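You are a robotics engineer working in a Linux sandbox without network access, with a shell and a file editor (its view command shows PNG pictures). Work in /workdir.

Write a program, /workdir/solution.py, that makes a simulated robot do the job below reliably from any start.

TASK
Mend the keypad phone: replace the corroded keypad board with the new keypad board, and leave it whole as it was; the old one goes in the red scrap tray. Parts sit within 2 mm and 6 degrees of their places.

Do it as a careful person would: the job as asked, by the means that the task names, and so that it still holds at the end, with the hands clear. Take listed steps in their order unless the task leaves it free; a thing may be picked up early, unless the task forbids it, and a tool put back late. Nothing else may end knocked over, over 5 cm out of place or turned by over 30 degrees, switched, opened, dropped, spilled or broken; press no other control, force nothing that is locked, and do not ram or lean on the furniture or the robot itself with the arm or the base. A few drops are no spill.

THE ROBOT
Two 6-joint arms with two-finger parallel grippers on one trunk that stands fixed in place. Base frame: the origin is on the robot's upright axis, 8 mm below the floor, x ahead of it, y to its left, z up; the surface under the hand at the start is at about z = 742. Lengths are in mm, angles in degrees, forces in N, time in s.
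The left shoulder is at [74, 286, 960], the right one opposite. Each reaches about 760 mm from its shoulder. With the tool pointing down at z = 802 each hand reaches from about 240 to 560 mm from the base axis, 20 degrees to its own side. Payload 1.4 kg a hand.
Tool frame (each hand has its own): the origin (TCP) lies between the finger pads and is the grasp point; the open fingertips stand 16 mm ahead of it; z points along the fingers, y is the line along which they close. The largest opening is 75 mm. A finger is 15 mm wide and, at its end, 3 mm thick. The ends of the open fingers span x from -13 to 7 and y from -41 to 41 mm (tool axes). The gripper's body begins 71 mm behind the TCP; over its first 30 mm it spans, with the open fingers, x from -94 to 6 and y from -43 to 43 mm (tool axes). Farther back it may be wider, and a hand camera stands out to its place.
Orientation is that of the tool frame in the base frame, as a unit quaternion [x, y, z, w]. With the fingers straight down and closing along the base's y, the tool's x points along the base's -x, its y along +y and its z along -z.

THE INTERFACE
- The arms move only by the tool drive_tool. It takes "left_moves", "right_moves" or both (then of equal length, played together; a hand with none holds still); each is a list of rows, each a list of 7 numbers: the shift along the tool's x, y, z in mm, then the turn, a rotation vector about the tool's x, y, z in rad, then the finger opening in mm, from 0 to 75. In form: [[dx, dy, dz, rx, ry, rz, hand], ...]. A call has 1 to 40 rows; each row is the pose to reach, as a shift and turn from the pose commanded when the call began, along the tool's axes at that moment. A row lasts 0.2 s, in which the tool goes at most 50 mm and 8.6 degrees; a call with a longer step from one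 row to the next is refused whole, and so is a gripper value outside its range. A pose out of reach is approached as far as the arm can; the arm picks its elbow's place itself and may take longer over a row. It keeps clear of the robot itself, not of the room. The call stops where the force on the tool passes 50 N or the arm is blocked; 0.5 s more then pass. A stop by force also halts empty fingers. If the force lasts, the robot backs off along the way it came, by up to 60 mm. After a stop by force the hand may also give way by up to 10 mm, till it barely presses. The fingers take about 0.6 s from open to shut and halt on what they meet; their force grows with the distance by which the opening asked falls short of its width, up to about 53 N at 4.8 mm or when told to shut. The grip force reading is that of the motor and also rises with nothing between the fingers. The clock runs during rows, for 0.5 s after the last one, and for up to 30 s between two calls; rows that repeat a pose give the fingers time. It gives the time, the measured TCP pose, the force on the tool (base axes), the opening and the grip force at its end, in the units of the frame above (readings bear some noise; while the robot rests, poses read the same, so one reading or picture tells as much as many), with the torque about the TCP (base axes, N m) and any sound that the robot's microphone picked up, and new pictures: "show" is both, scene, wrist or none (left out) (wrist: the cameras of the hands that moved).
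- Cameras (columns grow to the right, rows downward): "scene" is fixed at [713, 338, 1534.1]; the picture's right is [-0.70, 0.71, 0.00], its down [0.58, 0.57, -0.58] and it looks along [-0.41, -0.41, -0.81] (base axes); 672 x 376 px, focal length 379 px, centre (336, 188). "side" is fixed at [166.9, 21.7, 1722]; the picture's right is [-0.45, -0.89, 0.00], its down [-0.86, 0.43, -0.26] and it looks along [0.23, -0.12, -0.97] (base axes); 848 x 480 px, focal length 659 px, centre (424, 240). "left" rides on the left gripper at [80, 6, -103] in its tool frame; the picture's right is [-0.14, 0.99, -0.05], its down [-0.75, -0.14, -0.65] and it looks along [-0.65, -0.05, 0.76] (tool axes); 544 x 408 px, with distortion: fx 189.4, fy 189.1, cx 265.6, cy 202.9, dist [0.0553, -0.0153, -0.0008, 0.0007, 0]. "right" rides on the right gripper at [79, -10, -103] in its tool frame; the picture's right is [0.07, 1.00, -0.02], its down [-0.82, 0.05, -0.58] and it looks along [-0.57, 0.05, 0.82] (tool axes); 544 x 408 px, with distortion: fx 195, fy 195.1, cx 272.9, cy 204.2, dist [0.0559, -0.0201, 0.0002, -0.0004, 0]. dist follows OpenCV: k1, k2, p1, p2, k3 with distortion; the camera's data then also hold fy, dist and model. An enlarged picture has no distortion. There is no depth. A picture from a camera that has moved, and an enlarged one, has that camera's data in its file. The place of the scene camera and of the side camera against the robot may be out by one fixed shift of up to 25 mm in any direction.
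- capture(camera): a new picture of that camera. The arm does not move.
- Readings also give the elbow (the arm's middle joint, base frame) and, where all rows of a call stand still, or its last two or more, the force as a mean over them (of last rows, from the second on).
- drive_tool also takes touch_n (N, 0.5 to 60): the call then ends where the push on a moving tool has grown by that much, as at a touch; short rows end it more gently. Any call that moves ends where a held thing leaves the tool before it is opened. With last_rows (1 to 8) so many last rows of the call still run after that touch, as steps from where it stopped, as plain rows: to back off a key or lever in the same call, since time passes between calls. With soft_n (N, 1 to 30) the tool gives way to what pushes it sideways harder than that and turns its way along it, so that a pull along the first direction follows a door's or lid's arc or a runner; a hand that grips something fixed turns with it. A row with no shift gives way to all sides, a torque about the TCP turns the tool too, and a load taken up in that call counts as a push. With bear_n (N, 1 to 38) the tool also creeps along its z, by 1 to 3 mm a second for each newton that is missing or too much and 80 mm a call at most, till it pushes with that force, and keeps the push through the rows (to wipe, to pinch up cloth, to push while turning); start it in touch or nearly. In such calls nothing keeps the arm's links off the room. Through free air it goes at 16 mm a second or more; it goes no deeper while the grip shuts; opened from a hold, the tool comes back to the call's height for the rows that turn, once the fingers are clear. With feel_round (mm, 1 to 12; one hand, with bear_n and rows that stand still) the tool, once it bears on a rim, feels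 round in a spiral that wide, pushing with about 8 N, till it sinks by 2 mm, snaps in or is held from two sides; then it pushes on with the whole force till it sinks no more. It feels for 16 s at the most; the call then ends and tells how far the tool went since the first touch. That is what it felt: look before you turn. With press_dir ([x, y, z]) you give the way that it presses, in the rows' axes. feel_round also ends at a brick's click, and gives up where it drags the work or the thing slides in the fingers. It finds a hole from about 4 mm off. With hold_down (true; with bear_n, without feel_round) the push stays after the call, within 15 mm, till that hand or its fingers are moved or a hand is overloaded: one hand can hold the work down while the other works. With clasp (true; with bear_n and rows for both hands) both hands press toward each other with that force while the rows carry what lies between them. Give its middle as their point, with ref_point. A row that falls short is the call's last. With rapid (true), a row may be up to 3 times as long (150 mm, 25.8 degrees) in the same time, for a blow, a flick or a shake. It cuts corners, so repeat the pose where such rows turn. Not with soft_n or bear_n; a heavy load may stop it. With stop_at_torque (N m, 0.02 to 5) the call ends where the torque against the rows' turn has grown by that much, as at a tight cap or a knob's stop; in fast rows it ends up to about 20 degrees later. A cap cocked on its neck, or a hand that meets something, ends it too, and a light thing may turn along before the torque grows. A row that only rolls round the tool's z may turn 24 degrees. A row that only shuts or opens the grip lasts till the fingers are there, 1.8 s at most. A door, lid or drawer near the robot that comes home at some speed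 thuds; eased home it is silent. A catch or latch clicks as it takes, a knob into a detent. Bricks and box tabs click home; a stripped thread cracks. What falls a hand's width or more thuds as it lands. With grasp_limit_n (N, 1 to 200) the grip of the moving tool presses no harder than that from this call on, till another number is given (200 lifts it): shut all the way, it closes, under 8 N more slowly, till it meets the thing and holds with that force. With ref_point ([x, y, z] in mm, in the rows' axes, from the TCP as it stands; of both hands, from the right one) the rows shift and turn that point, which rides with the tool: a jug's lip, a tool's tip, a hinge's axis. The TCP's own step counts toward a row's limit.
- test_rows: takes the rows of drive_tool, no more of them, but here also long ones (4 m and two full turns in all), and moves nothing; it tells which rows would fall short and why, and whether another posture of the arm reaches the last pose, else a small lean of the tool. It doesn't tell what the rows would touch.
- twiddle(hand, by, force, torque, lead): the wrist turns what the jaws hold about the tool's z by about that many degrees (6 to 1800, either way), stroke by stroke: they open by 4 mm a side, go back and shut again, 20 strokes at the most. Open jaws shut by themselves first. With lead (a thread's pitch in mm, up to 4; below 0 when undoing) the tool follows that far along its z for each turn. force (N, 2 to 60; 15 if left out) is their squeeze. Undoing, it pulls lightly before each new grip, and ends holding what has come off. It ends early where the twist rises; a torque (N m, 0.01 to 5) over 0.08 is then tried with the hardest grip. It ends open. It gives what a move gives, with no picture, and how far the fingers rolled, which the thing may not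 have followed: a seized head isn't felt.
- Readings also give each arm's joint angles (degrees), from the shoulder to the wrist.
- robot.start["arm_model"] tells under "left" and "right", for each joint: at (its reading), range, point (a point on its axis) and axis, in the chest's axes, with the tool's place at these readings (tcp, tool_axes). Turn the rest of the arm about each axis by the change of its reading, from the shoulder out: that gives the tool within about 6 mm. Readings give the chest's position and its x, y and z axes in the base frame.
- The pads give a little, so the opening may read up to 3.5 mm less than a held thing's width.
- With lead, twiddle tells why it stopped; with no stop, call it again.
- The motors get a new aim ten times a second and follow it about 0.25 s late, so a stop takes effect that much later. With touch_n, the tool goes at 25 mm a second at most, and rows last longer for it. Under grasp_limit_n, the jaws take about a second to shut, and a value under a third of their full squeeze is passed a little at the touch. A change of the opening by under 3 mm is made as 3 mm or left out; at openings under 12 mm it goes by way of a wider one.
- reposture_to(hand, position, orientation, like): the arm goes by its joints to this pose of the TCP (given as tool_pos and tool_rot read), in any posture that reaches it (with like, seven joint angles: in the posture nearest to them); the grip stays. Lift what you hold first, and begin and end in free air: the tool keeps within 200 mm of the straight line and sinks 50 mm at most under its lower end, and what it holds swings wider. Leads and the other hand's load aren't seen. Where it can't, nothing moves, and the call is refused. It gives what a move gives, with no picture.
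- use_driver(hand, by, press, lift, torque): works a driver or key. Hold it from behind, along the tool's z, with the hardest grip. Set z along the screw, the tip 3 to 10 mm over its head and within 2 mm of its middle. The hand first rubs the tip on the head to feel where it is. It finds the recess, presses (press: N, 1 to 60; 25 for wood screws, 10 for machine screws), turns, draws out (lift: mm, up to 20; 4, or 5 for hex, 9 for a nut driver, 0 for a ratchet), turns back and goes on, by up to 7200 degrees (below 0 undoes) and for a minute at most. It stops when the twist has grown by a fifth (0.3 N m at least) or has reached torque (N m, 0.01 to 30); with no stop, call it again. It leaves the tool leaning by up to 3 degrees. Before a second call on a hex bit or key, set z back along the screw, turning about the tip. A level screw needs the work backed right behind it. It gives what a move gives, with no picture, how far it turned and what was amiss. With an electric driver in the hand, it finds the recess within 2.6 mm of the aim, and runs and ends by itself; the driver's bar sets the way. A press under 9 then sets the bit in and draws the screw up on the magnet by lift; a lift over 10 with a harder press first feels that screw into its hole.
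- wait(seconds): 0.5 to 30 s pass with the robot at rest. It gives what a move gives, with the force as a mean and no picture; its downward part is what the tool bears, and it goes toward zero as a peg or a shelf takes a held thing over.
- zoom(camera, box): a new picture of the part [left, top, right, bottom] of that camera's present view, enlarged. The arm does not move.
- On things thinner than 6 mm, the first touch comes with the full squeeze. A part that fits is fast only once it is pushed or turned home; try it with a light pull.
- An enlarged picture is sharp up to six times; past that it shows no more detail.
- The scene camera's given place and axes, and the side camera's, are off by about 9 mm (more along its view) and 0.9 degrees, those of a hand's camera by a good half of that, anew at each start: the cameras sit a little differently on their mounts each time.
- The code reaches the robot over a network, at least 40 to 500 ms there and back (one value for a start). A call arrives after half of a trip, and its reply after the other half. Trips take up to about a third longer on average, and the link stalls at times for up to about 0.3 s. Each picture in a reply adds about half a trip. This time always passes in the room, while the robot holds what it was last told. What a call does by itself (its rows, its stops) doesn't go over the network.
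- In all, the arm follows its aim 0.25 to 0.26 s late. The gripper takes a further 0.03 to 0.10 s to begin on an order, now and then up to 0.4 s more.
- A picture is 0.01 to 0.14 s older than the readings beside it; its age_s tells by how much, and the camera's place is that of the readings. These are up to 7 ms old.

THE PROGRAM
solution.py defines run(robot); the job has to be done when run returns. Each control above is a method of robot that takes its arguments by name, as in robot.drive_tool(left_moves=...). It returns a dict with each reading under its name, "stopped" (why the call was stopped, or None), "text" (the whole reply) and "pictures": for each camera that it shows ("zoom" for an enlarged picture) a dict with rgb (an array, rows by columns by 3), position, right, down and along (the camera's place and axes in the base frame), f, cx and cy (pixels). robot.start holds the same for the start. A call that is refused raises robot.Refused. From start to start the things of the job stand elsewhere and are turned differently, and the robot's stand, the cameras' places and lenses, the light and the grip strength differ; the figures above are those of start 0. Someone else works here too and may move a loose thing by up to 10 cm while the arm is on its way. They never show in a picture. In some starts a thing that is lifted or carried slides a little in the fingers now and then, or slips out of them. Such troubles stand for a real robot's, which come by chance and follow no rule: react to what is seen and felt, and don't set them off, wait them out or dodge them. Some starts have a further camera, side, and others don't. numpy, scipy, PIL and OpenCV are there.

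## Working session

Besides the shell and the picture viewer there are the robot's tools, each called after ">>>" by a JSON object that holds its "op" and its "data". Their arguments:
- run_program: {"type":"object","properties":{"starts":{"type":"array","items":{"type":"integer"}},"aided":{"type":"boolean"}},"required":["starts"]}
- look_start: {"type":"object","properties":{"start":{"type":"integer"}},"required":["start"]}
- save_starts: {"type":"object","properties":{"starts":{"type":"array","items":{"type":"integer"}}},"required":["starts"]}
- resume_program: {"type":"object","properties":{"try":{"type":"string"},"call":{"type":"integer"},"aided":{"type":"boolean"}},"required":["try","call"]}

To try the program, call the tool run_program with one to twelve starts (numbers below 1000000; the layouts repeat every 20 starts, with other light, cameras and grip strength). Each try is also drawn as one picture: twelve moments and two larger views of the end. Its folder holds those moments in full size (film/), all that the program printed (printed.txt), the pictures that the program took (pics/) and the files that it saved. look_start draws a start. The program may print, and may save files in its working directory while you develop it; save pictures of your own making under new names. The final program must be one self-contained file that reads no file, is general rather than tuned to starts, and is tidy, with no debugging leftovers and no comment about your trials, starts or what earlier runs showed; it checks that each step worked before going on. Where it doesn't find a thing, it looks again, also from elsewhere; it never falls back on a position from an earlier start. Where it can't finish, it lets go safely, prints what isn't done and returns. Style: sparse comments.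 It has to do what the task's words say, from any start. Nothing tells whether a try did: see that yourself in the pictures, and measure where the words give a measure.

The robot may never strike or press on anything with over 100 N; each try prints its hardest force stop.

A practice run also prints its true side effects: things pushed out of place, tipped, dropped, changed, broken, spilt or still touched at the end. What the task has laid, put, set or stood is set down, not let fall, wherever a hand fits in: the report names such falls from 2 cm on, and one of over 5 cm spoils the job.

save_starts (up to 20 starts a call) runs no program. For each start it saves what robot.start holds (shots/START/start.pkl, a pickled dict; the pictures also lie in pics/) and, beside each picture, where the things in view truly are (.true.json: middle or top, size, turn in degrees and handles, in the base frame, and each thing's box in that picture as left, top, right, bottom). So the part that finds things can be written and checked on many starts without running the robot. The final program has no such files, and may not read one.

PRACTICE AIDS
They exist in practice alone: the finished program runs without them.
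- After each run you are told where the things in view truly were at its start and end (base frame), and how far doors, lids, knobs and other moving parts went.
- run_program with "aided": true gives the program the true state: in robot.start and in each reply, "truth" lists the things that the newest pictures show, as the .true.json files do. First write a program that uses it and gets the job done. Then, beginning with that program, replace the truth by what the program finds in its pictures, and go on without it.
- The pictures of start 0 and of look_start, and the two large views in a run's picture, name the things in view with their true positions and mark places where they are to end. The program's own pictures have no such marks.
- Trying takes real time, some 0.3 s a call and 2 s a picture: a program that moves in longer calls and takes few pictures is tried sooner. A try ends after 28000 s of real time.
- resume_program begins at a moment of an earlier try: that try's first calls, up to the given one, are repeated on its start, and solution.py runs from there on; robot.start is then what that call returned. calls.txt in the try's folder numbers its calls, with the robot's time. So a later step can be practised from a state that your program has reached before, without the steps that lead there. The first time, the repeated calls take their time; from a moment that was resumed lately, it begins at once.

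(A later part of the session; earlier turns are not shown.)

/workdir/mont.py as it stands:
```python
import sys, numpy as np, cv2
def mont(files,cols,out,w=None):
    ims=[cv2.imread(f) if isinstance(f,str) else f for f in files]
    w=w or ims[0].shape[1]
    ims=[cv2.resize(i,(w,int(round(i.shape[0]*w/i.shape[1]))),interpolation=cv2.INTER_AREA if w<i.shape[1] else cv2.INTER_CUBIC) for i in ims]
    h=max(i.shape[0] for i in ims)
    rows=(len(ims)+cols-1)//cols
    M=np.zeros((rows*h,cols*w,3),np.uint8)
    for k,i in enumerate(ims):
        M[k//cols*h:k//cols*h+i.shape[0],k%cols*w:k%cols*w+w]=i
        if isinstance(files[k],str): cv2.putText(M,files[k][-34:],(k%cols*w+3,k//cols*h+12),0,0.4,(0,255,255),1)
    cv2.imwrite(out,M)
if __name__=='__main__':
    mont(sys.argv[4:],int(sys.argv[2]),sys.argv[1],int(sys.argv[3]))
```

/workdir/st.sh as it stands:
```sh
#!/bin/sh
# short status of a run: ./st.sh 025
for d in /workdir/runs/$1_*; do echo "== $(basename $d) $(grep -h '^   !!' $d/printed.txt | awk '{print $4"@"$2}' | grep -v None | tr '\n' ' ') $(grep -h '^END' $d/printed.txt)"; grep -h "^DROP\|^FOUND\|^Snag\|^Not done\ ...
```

>>> {"op": "run_program", "data": {"starts": [9,10,14,15,17,18], "aided": true}}

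```text
start 9: the program ran to its end; ended at 1113 s after 565 calls; force stops 0; side effects: none; picture: runs/038_start9/film.png
truly, at the start (base frame, mm): new keypad board middle [455.0, -394.0, 742.0], turned -100.0 degrees; grey rubber keypad middle [321.0, -40.0, 760.0], turned -104.0 degrees; small phone display middle [364.0, -51.0, 758.0], turned -104.0 degrees; black back shell middle [343.0, -46.0, 748.0], turned -104.0 degrees; orange front cover middle [343.0, -46.0, 754.0], turned -104.0 degrees; scrap top [483.0, 225.0, 736.0], turned -155.0 degrees; narrow board rest middle [452.0, -390.0, 736.0], turned -99.0 degrees; leaflet middle [634.0, -104.0, 866.0], turned -108.0 degrees; red scrap tray middle [483.0, 225.0, 744.0], turned -155.0 degrees
truly, at the end (base frame, mm): new keypad board middle [455.0, -394.0, 742.0], turned -100.0 degrees; white mid frame middle [343.0, -46.0, 754.0], turned -104.0 degrees; grey rubber keypad middle [321.0, -41.0, 760.0], turned -105.0 degrees; small phone display middle [364.0, -51.0, 758.0], turned -104.0 degrees; gold earpiece middle [390.0, -58.0, 758.0], turned -104.0 degrees; black back shell middle [343.0, -46.0, 748.0], turned -104.0 degrees; orange front cover middle [321.0, -101.0, 757.0], turned 77.0 degrees; corroded keypad board middle [343.0, -46.0, 750.0], turned -104.0 degrees; scrap top [483.0, 225.0, 736.0], turned -155.0 degrees; narrow board rest middle [452.0, -390.0, 736.0], turned -99.0 degrees; red scrap tray middle [483.0, 225.0, 744.0], turned -155.0 degrees; coiled cable middle [556.0, 702.0, 903.0]
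truly, parts that move: bottom right small parts cabinet drawer slides from 0 (shut) to 125 (open) mm: 0 at the start, 0 to 0 on the way, 0 at the end; third right small parts cabinet drawer slides from 0 (shut) to 125 (open) mm: 0 at the start, 0 to 0 on the way, 0 at the end; second right small parts cabinet drawer slides from 0 (shut) to 125 (open) mm: 0 at the start, 0 to 0 on the way, 0 at the end
t0.0) err [ 1.9  0.1 -0.1] [ 0.  -0.4  0.1] short -0.1 F [ 2.4 -0.1  0.2]  e120
END t 1113 cpu 432
=======================================================================================================================================================================================================================================================================================================================================================================================================================================================================================================================================================================================================================================================================================================================================================================================================================================================================================================================================================================================================================================================================================================================================================================================================================================================================================================================================================================================================================================================================================================================================================================================================================================================================================================================================================================================================================================================================================================================================================================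=========================================================================================================================================================================================================================================================================================================================================================================================================================================================================================================================

start 10: the program ran to its end; ended at 723 s after 318 calls; force stops 0; side effects: none; picture: runs/038_start10/film.png
truly, at the start (base frame, mm): new keypad board middle [522.0, -256.0, 748.0], turned 65.0 degrees; grey rubber keypad middle [408.0, 55.0, 766.0], turned -91.0 degrees; small phone display middle [453.0, 54.0, 764.0], turned -91.0 degrees; black back shell middle [431.0, 55.0, 754.0], turned -91.0 degrees; orange front cover middle [431.0, 55.0, 761.0], turned -91.0 degrees; scrap top [437.0, 320.0, 742.0], turned -89.0 degrees; red scrap tray middle [437.0, 320.0, 750.0], turned -89.0 degrees; narrow board rest middle [518.0, -258.0, 742.0], turned -134.0 degrees; leaflet middle [723.0, 56.0, 880.0], turned -90.0 degrees
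truly, at the end (base frame, mm): new keypad board middle [431.0, 55.0, 756.0], turned -91.0 degrees; white mid frame middle [431.0, 54.0, 760.0], turned -91.0 degrees; grey rubber keypad middle [409.0, 54.0, 766.0], turned -91.0 degrees; small phone display middle [453.0, 54.0, 764.0], turned -91.0 degrees; gold earpiece middle [481.0, 53.0, 764.0], turned -91.0 degrees; black back shell middle [431.0, 55.0, 754.0], turned -91.0 degrees; orange front cover middle [431.0, 55.0, 761.0], turned -91.0 degrees; corroded keypad board middle [440.0, 323.0, 744.0], turned -89.0 degrees; scrap top [436.0, 323.0, 742.0], turned -89.0 degrees; red scrap tray middle [436.0, 323.0, 750.0], turned -89.0 degrees; privacy film pack middle [167.0, -620.0, 647.0], turned -1.0 degrees; narrow board rest middle [518.0, -257.0, 742.0], turned -134.0 degrees; screen glass pack middle [162.0, -651.0, 644.0], turned -2.0 degrees; earpiece pack middle [153.0, -682.0, 633.0], turned -1.0 degrees; privacy film pack middle [172.0, -710.0, 641.0], turned -2.0 degrees
0 t0.0) err [ 3.8  0.2 -0.5] [-0.2 -0.2  0.1] short -0.5 F [ 1.   0.9 -0.1]  e118
END t 722 cpu 20
===========================================================================================================================================================================================================================================================================================================================================================================================================================================================================================================================================================================================================================================================================================================================================================================================================================================================================================================================================================================================================================================================================================================================================================================================================================================================================================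=====================================================================================================================================================================================================================================================================================================================================================================================================================================================================================================================================================================================================================================================================================================================================================================================================================================================================================================================================================================================================================================================================================================================================================================================================

start 14: the program ran to its end; ended at 882 s after 349 calls; force stops 0; side effects: none; picture: runs/038_start14/film.png
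truly, at the start (base frame, mm): new keypad board middle [493.0, -241.0, 749.0], turned 96.0 degrees; grey rubber keypad middle [400.0, 99.0, 767.0], turned -84.0 degrees; small phone display middle [443.0, 104.0, 766.0], turned -84.0 degrees; black back shell middle [422.0, 102.0, 756.0], turned -84.0 degrees; orange front cover middle [422.0, 102.0, 762.0], turned -84.0 degrees; scrap top [589.0, 444.0, 744.0], turned -72.0 degrees; narrow board rest middle [493.0, -238.0, 744.0], turned -86.0 degrees; leaflet middle [652.0, 121.0, 878.0], turned -81.0 degrees
truly, at the end (base frame, mm): new keypad board middle [423.0, 101.0, 758.0], turned -84.0 degrees; white mid frame middle [423.0, 101.0, 762.0], turned -84.0 degrees; grey rubber keypad middle [401.0, 99.0, 767.0], turned -84.0 degrees; small phone display middle [444.0, 104.0, 766.0], turned -84.0 degrees; gold earpiece middle [470.0, 106.0, 766.0], turned -84.0 degrees; black back shell middle [422.0, 102.0, 756.0], turned -84.0 degrees; orange front cover middle [422.0, 102.0, 762.0], turned -84.0 degrees; corroded keypad board middle [590.0, 446.0, 746.0], turned -72.0 degrees; scrap top [589.0, 445.0, 744.0], turned -72.0 degrees; privacy film pack middle [249.0, -602.0, 647.0], turned 6.0 degrees; narrow board rest middle [493.0, -238.0, 744.0], turned -86.0 degrees; screen glass pack middle [247.0, -633.0, 649.0], turned 5.0 degrees; red scrap tray middle [589.0, 445.0, 752.0], turned -72.0 degrees; earpiece pack middle [242.0, -665.0, 634.0], turned 6.0 degrees; privacy film pack middle [266.0, -690.0, 643.0], turned 5.0 degrees; lens guard pack middle [263.0, -720.0, 641.0], turned 6.0 degrees
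truly, parts that move: bottom right small parts cabinet drawer slides from 0 (shut) to 125 (open) mm: 0 at the start, 0 to 0 on the way, 0 at the end
0 t0.0) err [ 1.4  0.7 -1.7] [-0.2  0.1 -0.4] short -1.7 F [ 2.  -0.8 -0.8]  e118
END t 882 cpu 12
======================================================================================================================================================================================================================================================================================================================================================================================================================================================================================================================================================================================================================================================================================================================================================================================================================================================================================================================================================================================================================================================================================================================================================================================================================================================================================================================================================================================================================================================================================================================================================================================================================================================================================================================================================================================================================================================================================================================================================================================================================================================================================================================================================================================================================================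==========================================================================================================================================================================================================================================================

start 15: the program ran to its end; ended at 722 s after 318 calls; force stops 0; side effects: none; picture: runs/038_start15/film.png
truly, at the start (base frame, mm): new keypad board middle [461.0, -362.0, 745.0], turned 73.0 degrees; grey rubber keypad middle [335.0, -80.0, 763.0], turned -81.0 degrees; small phone display middle [379.0, -74.0, 761.0], turned -81.0 degrees; black back shell middle [358.0, -77.0, 751.0], turned -81.0 degrees; orange front cover middle [358.0, -77.0, 758.0], turned -81.0 degrees; scrap top [461.0, 296.0, 739.0], turned -55.0 degrees; narrow board rest middle [462.0, -364.0, 739.0], turned -82.0 degrees; leaflet middle [605.0, -35.0, 876.0], turned -81.0 degrees; red scrap tray middle [461.0, 296.0, 747.0], turned -55.0 degrees
truly, at the end (base frame, mm): new keypad board middle [358.0, -77.0, 753.0], turned -81.0 degrees; white mid frame middle [357.0, -77.0, 758.0], turned -81.0 degrees; grey rubber keypad middle [335.0, -80.0, 763.0], turned -81.0 degrees; small phone display middle [378.0, -74.0, 761.0], turned -81.0 degrees; gold earpiece middle [405.0, -70.0, 761.0], turned -81.0 degrees; black back shell middle [358.0, -77.0, 751.0], turned -81.0 degrees; orange front cover middle [358.0, 28.0, 761.0], turned 68.0 degrees; corroded keypad board middle [458.0, 298.0, 741.0], turned -55.0 degrees; scrap top [458.0, 299.0, 739.0], turned -55.0 degrees; coiled cable middle [263.0, 684.0, 906.0]; narrow board rest middle [462.0, -362.0, 739.0], turned -83.0 degrees; red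 scrap tray middle [458.0, 299.0, 747.0], turned -55.0 degrees; bottom right small parts cabinet drawer middle [425.0, 676.0, 929.0], slid to 0.0 (shut 0.0, open 125.0); top drawer middle [266.0, 799.0, 779.0], slid to 0.0 (shut 0.0, open 475.0)
truly, parts that move: bottom right small parts cabinet drawer slides from 0 (shut) to 125 (open) mm: 0 at the start, 0 to 0 on the way, 0 at the end; top drawer slides from 0 (shut) to 475 (open) mm: 0 at the start, 0 to 0 on the way, 0 at the end; third right small parts cabinet drawer slides from 0 (shut) to 125 (open) mm: 0 at the start, 0 to 0 on the way, 0 at the end
h.
> empty_hands t 719
Not done: putting the cover back, pressing the cover home.
END t 722 cpu 26
==============================================================================================================================================================================================================================================================================================================================================================================================================================================================================================================================================================================================================================================================================================================================================================================================================================================================================================================================================================================================================================================================================================================================================================================================================================================================================================================================================================================================================================================================================================================================================================================================================================================================================================================================================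==================================================================================================================================================================================================================================================================================================================================================================================================================================================================================================================================================================================================================================================================================================================================================

start 17: the program ran to its end; ended at 812 s after 363 calls; force stops 0; side effects: none; picture: runs/038_start17/film.png
truly, at the start (base frame, mm): new keypad board middle [485.0, -228.0, 748.0], turned 92.0 degrees; grey rubber keypad middle [325.0, 56.0, 766.0], turned -78.0 degrees; small phone display middle [369.0, 65.0, 764.0], turned -78.0 degrees; black back shell middle [348.0, 61.0, 754.0], turned -78.0 degrees; orange front cover middle [348.0, 61.0, 761.0], turned -78.0 degrees; scrap top [348.0, 318.0, 742.0], turned -87.0 degrees; red scrap tray middle [348.0, 318.0, 750.0], turned -87.0 degrees; leaflet middle [629.0, 110.0, 868.0], turned -82.0 degrees; narrow board rest middle [487.0, -230.0, 742.0], turned -88.0 degrees
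truly, at the end (base frame, mm): new keypad board middle [348.0, 61.0, 756.0], turned -78.0 degrees; white mid frame middle [348.0, 61.0, 760.0], turned -78.0 degrees; grey rubber keypad middle [325.0, 57.0, 766.0], turned -78.0 degrees; small phone display middle [369.0, 65.0, 764.0], turned -78.0 degrees; gold earpiece middle [396.0, 71.0, 764.0], turned -78.0 degrees; black back shell middle [348.0, 61.0, 754.0], turned -78.0 degrees; orange front cover middle [348.0, 61.0, 761.0], turned -78.0 degrees; corroded keypad board middle [354.0, 322.0, 744.0], turned -88.0 degrees; scrap top [348.0, 323.0, 742.0], turned -87.0 degrees; red scrap tray middle [348.0, 323.0, 750.0], turned -87.0 degrees; narrow board rest middle [487.0, -230.0, 742.0], turned -88.0 degrees; privacy film pack middle [239.0, -655.0, 648.0], turned 11.0 degrees; screen glass pack middle [241.0, -687.0, 644.0], turned 11.0 degrees; earpiece pack middle [239.0, -719.0, 636.0], turned 11.0 degrees
0 t0.0) err [-2.  -0.3 -3.2] [ 0.1  0.2 -0.2] short -3.1 F [ 0.4 -0.7 -1.1]  e119
END t 812 cpu 25
==================================================================================================================================================================================================================================================================================================================================================================================================================================================================================================================================================================================================================================================================================================================================================================================================================================================================================================================================================================================================================================================================================================================================================================================================================================================================================================================================================================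==============================================================================================================================================================================================================================================================================================================================================================================================================================================================================================================================================================================================================================================================================================================================================================================================================================================================================================================================================================================================================================================================================================================================

start 18: the program ran to its end; ended at 531 s after 225 calls; force stops 0; side effects: none; picture: runs/038_start18/film.png
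truly, at the start (base frame, mm): new keypad board middle [512.0, -342.0, 748.0], turned -92.0 degrees; grey rubber keypad middle [402.0, -7.0, 766.0], turned -88.0 degrees; small phone display middle [446.0, -6.0, 764.0], turned -88.0 degrees; black back shell middle [424.0, -6.0, 754.0], turned -88.0 degrees; orange front cover middle [424.0, -6.0, 760.0], turned -88.0 degrees; scrap top [419.0, 304.0, 742.0], turned -113.0 degrees; narrow board rest middle [509.0, -345.0, 742.0], turned -93.0 degrees; red scrap tray middle [419.0, 304.0, 750.0], turned -113.0 degrees; leaflet middle [695.0, 9.0, 873.0], turned -89.0 degrees
truly, at the end (base frame, mm): new keypad board middle [436.0, -77.0, 740.0], turned -88.0 degrees; white mid frame middle [429.0, -228.0, 741.0], turned -89.0 degrees; grey rubber keypad middle [406.0, -229.0, 746.0], turned -88.0 degrees; small phone display middle [450.0, -228.0, 745.0], turned -89.0 degrees; gold earpiece middle [477.0, -226.0, 745.0], turned -89.0 degrees; black back shell middle [424.0, -6.0, 754.0], turned -88.0 degrees; orange front cover middle [425.0, -141.0, 747.0], turned -88.0 degrees; corroded keypad board middle [394.0, 289.0, 744.0], turned -113.0 degrees; scrap top [419.0, 304.0, 742.0], turned -113.0 degrees; red scrap tray middle [419.0, 304.0, 750.0], turned -113.0 degrees; narrow board rest middle [509.0, -345.0, 742.0], turned -93.0 degrees; privacy film pack middle [195.0, -694.0, 648.0], turned 2.0 degrees; screen glass pack middle [191.0, -725.0, 649.0], turned 1.0 degrees
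y0.0 t0.0) err [-0.7  1.6 -3.1] [0.1 0.5 0.2] short -3.1 F [ 0.8  0.6 -1.4]  e120
END t 531 cpu 20
=============================================================================================================================================================================================================================================================================================================================================================================================================================================================================================================================================================================================================================================================================================================================================================================================================================================================================================================================================================================================================================================================================================================================================================================================================================================================================================================================================================================================================================================================================================================================================================================================================================================================================================================================================================================================================================================================================================================================================================================================================================================================================================================================================================================================================================================================================================================================================================================================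===================================================================================================
```

```bash
cd /workdir; ./st.sh 038
```

```text
== 038_start10 pop@120 snap@710  END t 722 cpu 20
      1 FOUND new board (98.2,-313.0,-2.1 y156.5 t0.7) v014
      1 DROP front cover (2.6,33.2,42.2 y-2.7 t3.0) t 163
      1 FOUND front cover (-14.1,57.6,11.8 y36.7 t31.0) v025
      1 DROP new board (-24.3,-237.1,3.0 y118.3 t2.4) t 375
      1 FOUND new board (-13.5,-224.2,-19.6 y120.4 t1.2) v047
      1 DROP new board (-11.4,-106.5,45.9 y47.1 t2.5) t 426
      1 FOUND new board (1.7,-103.0,-8.5 y58.3 t3.5) v052
      1 Snag: the grip on the new board is 0.0 mm wide.
      1 DROP front cover (-40.0,51.9,43.7 y17.8 t3.5) t 622
      1 FOUND front cover (-57.0,97.8,-7.1 y31.1 t0.7) v082
      1 The phone is mended and the corroded board is in the scrap tray.
== 038_start14 pop@146 snap@838 pop@846 snap@866  END t 882 cpu 12
      1 DROP corroded board (122.4,322.8,42.0 y15.1 t2.9) t 297
      1 FOUND corroded board (87.3,340.6,6.3 y14.7 t14.5) v034
      1 DROP corroded board (121.0,321.3,41.3 y15.1 t2.7) t 362
      1 FOUND corroded board (86.0,342.3,6.3 y13.1 t14.4) v045
      1 DROP new board (-12.2,-304.7,43.2 y-143.2 t0.9) t 483
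      1 FOUND new board (-3.7,-306.8,-12.0 y-156.5 t11.1) v060
      1 Snag: the new board isn't where it was.
      1 FOUND new board (15.5,-240.2,-16.1 y-152.3 t1.0) v062
      1 DROP front cover (2.3,39.3,42.3 y2.9 t2.0) t 717
      1 FOUND front cover (-1.7,84.2,-6.1 y-1.1 t0.2) v087
      1 The phone is mended and the corroded board is in the scrap tray.
== 038_start15 pop@118  END t 722 cpu 26
      1 DROP corroded board (12.2,171.3,32.8 y13.7 t1.8) t 290
      1 FOUND corroded board (12.5,159.7,-7.8 y-7.8 t0.4) v030
      1 Snag: the grip on the corroded board is 0.3 mm wide.
      1 DROP new board (-35.5,-207.7,-4.4 y62.4 t1.1) t 529
      1 FOUND new board (-34.4,-215.1,-9.1 y59.6 t0.6) v062
      1 Snag: the front cover isn't where it was.
      1 FOUND front cover (7.8,94.4,10.5 y-9.7 t27.6) v088
      5 Snag: a pose is out of reach.
      1 Not done: putting the cover back, pressing the cover home.
== 038_start17 pop@111 snap@797  END t 812 cpu 25
      1 FOUND new board (76.4,-315.9,-2.7 y170.6 t0.1) v010
      1 DROP corroded board (4.6,152.9,33.9 y-2.2 t2.5) t 254
      1 FOUND corroded board (9.5,120.5,8.4 y-3.2 t2.8) v030
      1 DROP corroded board (4.9,163.4,32.0 y-2.6 t2.6) t 297
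      1 FOUND corroded board (13.6,157.5,-9.5 y-1.6 t2.6) v037
      3 Snag: the grip on the corroded board is 0.0 mm wide.
      1 DROP new board (-26.2,-198.4,32.8 y93.8 t2.6) t 499
      1 FOUND new board (-13.2,-234.3,-10.1 y107.0 t0.7) v061
      1 DROP front cover (-6.6,60.1,40.5 y2.9 t2.6) t 670
      1 FOUND front cover (3.2,82.0,-10.3 y-2.0 t4.6) v088
      1 Snag: the left arm stopped in row 7 (left hand): the held thing left the tool; the commanded pose is now the measured on
      1 FOUND front cover (-4.8,80.2,-6.8 y-1.7 t0.3) v092
      1 The phone is mended and the corroded board is in the scrap tray.
== 038_start18 pop@116  END t 531 cpu 20
      1 DROP front cover (1.3,-85.2,40.5 y-0.3 t1.5) t 157
      1 FOUND front cover (-1.4,-55.8,0.4 y0.8 t17.5) v020
      1 DROP corroded board (-13.4,298.4,36.5 y-23.9 t2.2) t 328
      1 FOUND corroded board (-19.1,301.9,0.0 y-24.2 t5.4) v038
      1 DROP new board (3.7,-58.3,31.5 y0.2 t0.9) t 386
      1 FOUND new board (10.7,-72.1,-2.5 y-0.2 t2.4) v044
      2 Snag: the grip on the new board is 0.0 mm wide.
      1 Snag: the grip on the new board is 0.1 mm wide.
      2 Snag: the grip on the new board is 0.0 mm wide.
      1 Not done: fitting the new board, putting the frame back, putting the cover back, pressing the cover home.
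== 038_start9 pop@127  END t 1113 cpu 432
      1 FOUND new board (193.2,-314.3,-2.8 y4.4 t0.5) v014
      1 DROP front cover (-6.9,-53.4,39.6 y-0.9 t2.0) t 171
      1 FOUND front cover (-2.6,-34.9,11.4 y-6.7 t34.9) v023
      1 Snag: the front cover isn't where it was.
      4 Snag: the front cover isn't found.
      1 Not done: taking the cover off, taking the frame out, putting the corroded board in the tray, fitting the new board, put
```

```bash
cd /workdir && grep -A32 "^> install front cover" runs/038_start15/printed.txt | head -42 | cut -c1-150; grep "^>" runs/038_start15/printed.txt | cut -c1-80 | sed -n '9,16p;30,44p'; python3 mont.py view/a.png 3 420 runs/038_start15/film/0[6-9]* runs/038_start15/film/1* runs/038_start15/v08[468].jpg
```

```text
> install front cover t 655
> pick front cover left 0 0 t 655
    go r (250.0,-400.0,923.4 y0.0 t0.0) err [-0.9  2.4 -4.2] [ 0.3  0.7 -0. ] short -4.1 F [ 0.3  1.1 -1.4]  e120
    go l (360.7,24.1,789.1 y8.3 t0.0) err [ 0.   1.3 -0.5] [-0.2 -0.  -0.1] short -0.4 F [-1.5 -0.3 -0.4] se e84
   v082 l front cover r 4 q 0.03 [ 0.4 -2.   1.2 -0.2 -1.3 -5.3] (360.4,22.0,734.2 y3.0 t1.3)
   v082 l front cover r 14 q 0.04 [ 8.7  3.4  2.4 -0.3  0.3 -5.6] (367.8,28.6,735.4 y2.7 t0.6)
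Snag: the front cover isn't where it was.
> empty_hands t 666
> install front cover t 669
> search front cover t 669
    go l (360.7,24.1,919.4 y8.5 t0.0) err [-1.   1.6 -8.1] [-0.9  0.8  0.3] short -7.9 F [ 0.5  0.7 -1.5]  e67
> spot left front cover t 672
   v083 l front cover r 14 q 0.23 [10.5 -6.5 -3.4 -0.2  0.9  2.5] (470.6,288.3,736.0 y33.5 t0.9)
   v083 l front cover r 14 q 0.20 [-4.7  6.9 -2.6 -0.7  3.6  4.1] (465.8,284.9,736.8 y-145.0 t3.7)
   v084 l front cover r 14 q 0.20 [ -0.3 -15.8   6.6   0.2   0.8  -0. ] (370.3,-51.1,752.0 y8.3 t0.9)
   v084 l front cover r 14 q 0.09 [ -1.  -20.1   0.2   2.   -1.2  -0.2] (370.0,-54.0,753.1 y8.6 t20.0)
   v084 l front cover r 14 q 0.16 [  2.4 -11.4   6.3   0.8  -0.3   0.3] (372.6,-47.9,747.0 y8.5 t22.8)
   v084 l front cover r 14 q 0.20 [  3.7 -15.1   8.4  -0.2   1.3  17.8] (369.4,-50.9,753.8 y8.1 t1.3)
   v084 l front cover r 14 q 0.11 [  6.1 -14.3  -0.8  -3.3  -0.7   2.6] (372.1,-49.8,750.0 y-7.0 t25.3)
   v084 l front cover r 14 q 0.17 [ 0.7 -7.1 15.4 -2.5  3.3 18.8] (366.9,-47.7,757.0 y9.1 t19.3)
   v084 l front cover r 14 q 0.15 [ -2.8 -15.5   7.2   0.5  -0.7 -17.8] (372.7,-50.6,752.6 y8.6 t0.9)
   v084 l front cover r 14 q 0.03 [  9.9 -14.    1.9   1.1   0.7   2.8] (382.7,-42.0,752.4 y28.7 t21.0)
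    go l (250.0,400.0,923.4 y0.0 t0.0) err [ 1.7  0.8 -1.8] [-0.5 -0.2 -0.3] short -1.8 F [ 0.4  0.1 -0.1]  e120
    go r (345.0,-15.3,919.4 y8.5 t0.0) err [ 1.4 -0.9  3.7] [-0.8 -0.3  0.2] short 3.6 F [-3.6 -1.1 -0.9]  e65
> spot right front cover t 690
   v085 r front cover r 14 q 0.18 [ 7.3 -2.4 19.7  3.2  5.7 -2.2] (369.0,33.3,759.1 y157.2 t6.5)
   v085 r front cover r 14 q 0.16 [-7.5  2.5 20.3 -1.8 -4.8 -1.9] (368.8,33.4,759.7 y-22.6 t5.2)
   v086 r front cover r 14 q 0.24 [  0.3 -18.3   2.4   0.5   0.1   0.4] (371.3,-53.5,747.8 y8.7 t0.5)
   v086 r front cover r 14 q 0.07 [-1.1 14.9  4.6 -0.8  0.8 -1.1] (365.0,-20.2,744.1 y7.0 t22.8)
   v086 r front cover r 14 q 0.09 [  5.2 -17.5   0.1   0.8  -1.6   1.1] (375.8,-50.8,738.9 y8.7 t22.9)
   v086 r front cover r 14 q 0.06 [-1.9 17.1  2.2 -1.9 -0.   5.6] (369.3,-18.3,747.6 y-4.1 t1.9)
   v086 r front cover r 14 q 0.07 [-3.3 15.4  1.9 -2.2 -2.1 16.9] (367.6,-20.1,741.4 y6.8 t24.0)
   v086 r front cover r 14 q 0.15 [  1.3 -13.3  13.2  -1.7  -1.5  20.2] (366.7,-52.7,752.6 y8.7 t20.6)
   v086 r front cover r 14 q 0.19 [ -2.  -18.6   1.3   1.1   0.  -17.6] (374.8,-53.0,746.7 y8.7 t1.1)
   v086 r front cover r 14 q 0.06 [ 3.3 -6.6  1.1 -1.8 -1.3 11.4] (373.8,-39.1,748.9 y37.4 t23.7)
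    go r (447.0,-363.0,919.4 y8.5 t0.0) err [0.8 0.7 2.5] [ 0.5 -0.5 -0. ] short 2.5 F [-3.8  0.3 -1.6]  e67
> spot right front cover t 703
   v087 r front cover r 14 q 0.15 [ 3.9  8.3  6.2  0.3  3.1 11.5] (398.3,17.1,745.6 y69.6 t3.1)
   v087 r front cover r 14 q 0.06 [-4.5 -1.4  3.1  4.4 -3.7  1.2] (404.4,14.0,742.5 y-120.9 t5.7)
   v088 r front cover r 14 q 0.14 [-12.   -4.8  -8.6   3.   -0.6  -1.1] (357.2,-41.9,736.8 y7.2 t3.1)
   v088 r front cover r 14 q 0.10 [-3.8 -1.  -4.   0.5 -0.1  7.7] (365.0,-38.4,742.1 y15.5 t21.5)
--
> take_off front cover t 77
> pull_cover t 77
> stance left (38.0,0.0,21.0 y0.0 t10.0) (331.4,-95.5,776.3 y-34.9 t52.0)
> keys False q 0.78 [ 2.5  0.3 -1.3 -0.1 -3.2  0.4] cover [ 1.2 -0.3 11.7 -0.1 -
> put_on_table left (357.8,25.8,733.4 y8.5 t0.0) t 159
> take_off mid frame t 185
> pick mid frame right 0 0 t 185
> put_on_table right (373.9,-184.1,733.4 y7.7 t0.0) t 221
> spot left scrap tray t 323
> spot left scrap tray t 328
> pick corroded board left 0 0 t 328
> empty_hands t 348
> scrap corroded board t 357
> search scrap tray t 357
> spot left scrap tray t 361
> spot left scrap tray t 364
> spot right scrap tray t 373
> pick corroded board left 0 0 t 373
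> put_in_tray left (467.1,295.9,736.9 y35.2 t0.0) t 408
> install new board t 439
> pick new board right 0 180 t 439
> put_on_table right (359.7,-292.3,733.4 y68.5 t0.0) t 470
> pick new board right 0 0 t 497
```

View /workdir/view/a.png

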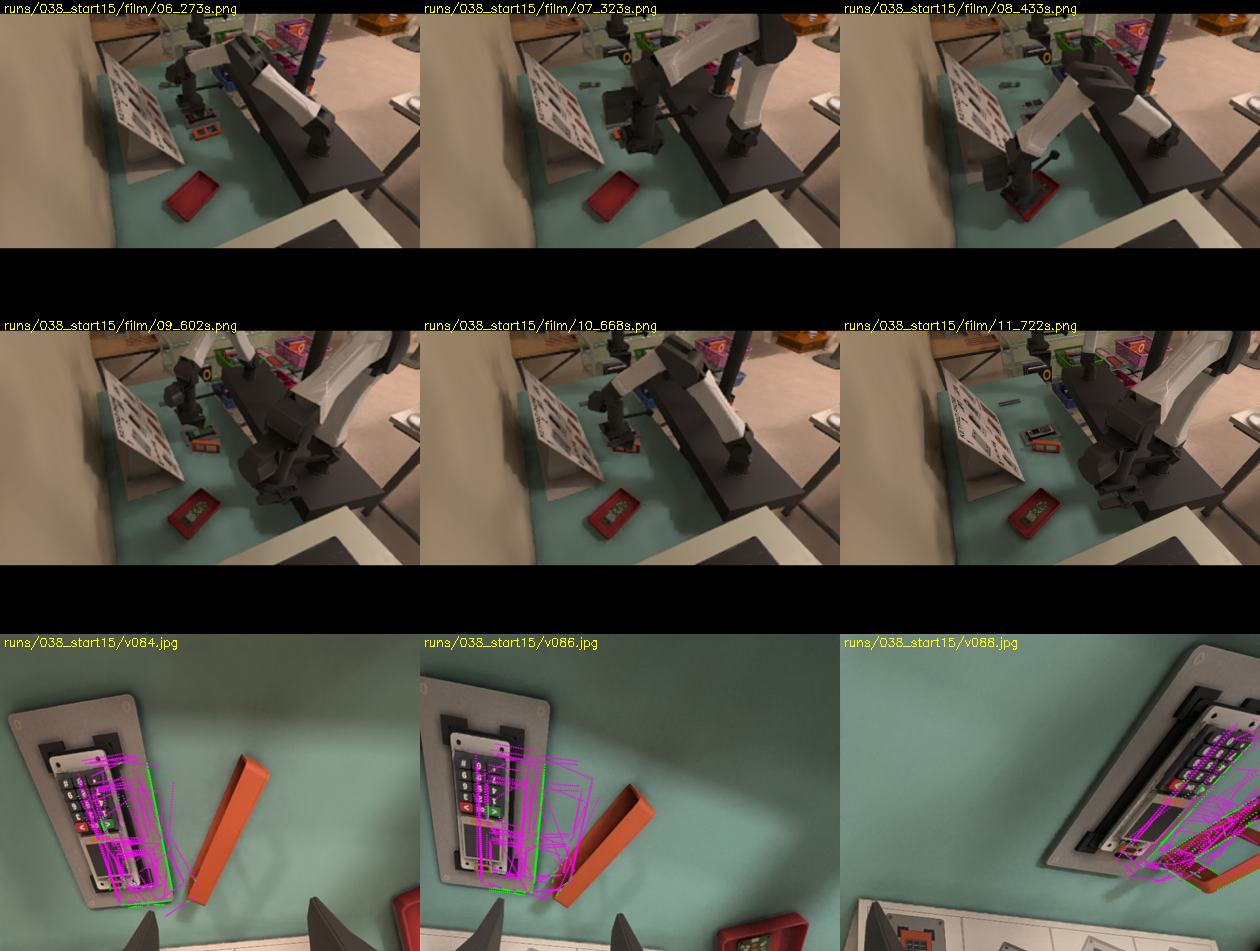

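```bash
cd /workdir && grep -B8 "^Snag: the grip" runs/038_start15/printed.txt | cut -c1-140; grep -A9 "^FOUND front" runs/038_start9/printed.txt | cut -c1-140;  grep -B3 "^Snag: the grip" runs/038_start1[078]/printed.txt | grep " go " | cut -c10-160; grep -B5 -m1 "^Snag: the new" runs/038_start14/printed.txt | cut -c1-140; python3 mont.py view/a.png 3 420 runs/038_start9/v02[3457].jpg runs/038_start18/v04[56].jpg runs/038_start14/v0{34,60,61}.jpg
```

```text
   v040 l scrap tray r 4 q 0.97 [-0.5  0.1  0.   0.   0.   0.1] (468.3,296.4,733.4 y34.9 t0.0)
> pick corroded board left 0 0 t 328
    go l (353.2,80.3,774.8 y0.6 t0.0) err [-0.5  1.2 -0.8] [-0.   0.1  0.1] short -0.8 F [ 0.3 -0.3 -0.6] se e97
   v041 l corroded board r 4 q 0.95 [ 1.5 -0.9 -0.2 -0.1  0.6  0.4] (353.7,79.4,733.4 y1.0 t0.6)
    go l (354.7,79.4,754.1 y1.0 t0.0) err [ 1.8 -2.7 11.1] [ 1.1  0.1 -0. ] short 11.0 F [-0.8  0.8  5.5] se e97
   v042 l corroded board r 4 q 0.95 [-0.8 -1.2 -0.8  0.2 -0.1 -0.2] (352.9,78.2,732.6 y0.8 t0.7)
    go l (353.9,78.2,747.3 y0.8 t0.0) err [ 2.9 -2.2 17.2] [1.2 0.1 0. ] short 17.0 F [-0.3  1.7  9.9] seto e97
   fingers 0 0.3
Snag: the grip on the corroded board is 0.3 mm wide.
FOUND front cover (-2.6,-34.9,11.4 y-6.7 t34.9) v023
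> pick front cover right 0 0 t 182
    go r (332.9,-90.7,801.3 y-20.9 t34.9) err [-0.7 -0.  -0.1] [ 0.   0.1 -0.1] short -0.1 F [-1.2  0.   0.2] se e131
   v024 r phone holder r 4 q 0.99 [ 1.4 -0.2 -0.2 -0.   0.3 -0.4] (346.9,-46.5,737.3 y-14.6 t0.3)
   v024 r front cover r 4 q 0.74 [-0.7  0.7 -0.8 -0.5 -0.4  0.2] (334.3,-78.0,748.7 y-21.0 t34.4)
    go r (332.5,-89.4,771.1 y-21.0 t34.4) err [-1.4 -1.2 -2.1] [0.6 0.2 0.1] short -2.1 F [ 1.6 -0.4  0.5] se e132
   v025 r phone holder r 4 q 0.96 [-1.6  0.7  0.8 -0.2 -0.1  0.2] (344.3,-44.9,738.3 y-14.0 t0.2)
   v025 r front cover r 4 q 0.06 [ 0.8 -2.8  5.2  1.4  2.3 -0.3] (333.4,-83.3,751.4 y-19.9 t36.2)
   v025 r front cover r 14 q 0.02 [ 2.1 -7.   0.4  0.6 -0.2  8.4] (333.8,-84.3,744.9 y-14.2 t35.0)
Snag: the front cover isn't where it was.
start10/printed.txt-    go l (418.0,-43.4,758.3 y58.4 t3.7) err [ 1.1 -0.8  5. ] [ 0.4  0.  -0.1] short 5.1 F [-2.7  1.7  0.7] seto e54
start17/printed.txt-    go l (338.3,205.8,748.8 y8.3 t0.0) err [ 3.9 -1.4 18.3] [1.4 0.1 0.1] short 18.3 F [ 0.6  3.6 17.8] seto e117
start17/printed.txt-    go l (337.5,212.2,748.6 y10.1 t0.0) err [ 4.1 -1.7 18.4] [ 1.7  0.1 -0. ] short 18.3 F [ 0.4  3.  19.4] seto e118
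start17/printed.txt-    go l (336.9,214.6,748.9 y10.2 t0.0) err [ 3.6 -3.1 17.7] [ 1.9  0.3 -0.1] short 17.7 F [-0.2  3.2 18.5] seto e118
start18/printed.txt-    go r (437.4,-71.8,752.0 y3.5 t0.0) err [1.8 1.3 5.7] [-0.2 -0.3 -0.1] short 5.7 F [-2.5 -1.1  1.8] seto e67
start18/printed.txt-    go r (437.5,-71.7,752.0 y3.6 t0.0) err [4.3 1.7 6.2] [-0.6 -0.8 -0. ] short 6.1 F [1.3 0.8 1.2] seto e67
start18/printed.txt-    go r (437.5,-71.7,752.0 y3.5 t0.0) err [1.4 2.2 5.6] [-0.6 -0.4  0. ] short 5.5 F [0.8 0.6 1.3] seto e67
start18/printed.txt-    go r (437.5,-71.8,752.0 y3.6 t0.0) err [2.2 1.2 6.3] [-0.5 -0.4 -0.1] short 6.2 F [ 0.  -0.2  2. ] seto e67
start18/printed.txt-    go r (437.5,-71.8,752.1 y3.5 t0.0) err [-0.4  0.7  5.7] [-0.4  0.1  0. ] short 5.6 F [0.4 0.  1.7] seto e67
FOUND new board (-3.7,-306.8,-12.0 y-156.5 t11.1) v060
> pick new board right 0 180 t 496
    go r (454.6,-193.0,771.3 y31.5 t11.1) err [-0.8 -0.   0.3] [-0.   0.1  0. ] short 0.3 F [-0.1 -0.1 -0.1] se e84
   v061 r new board r 4 q 0.01 [ 0.   0.1  0.  -0.   0.  -0. ] (455.4,-196.0,730.4 y-148.5 t11.1)
   v061 r new board r 14 q 0.02 [  6.1 -17.2   3.4  -0.3   0.2   0.5] (440.9,-184.2,730.3 y-147.9 t10.9)
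Snag: the new board isn't where it was.
```

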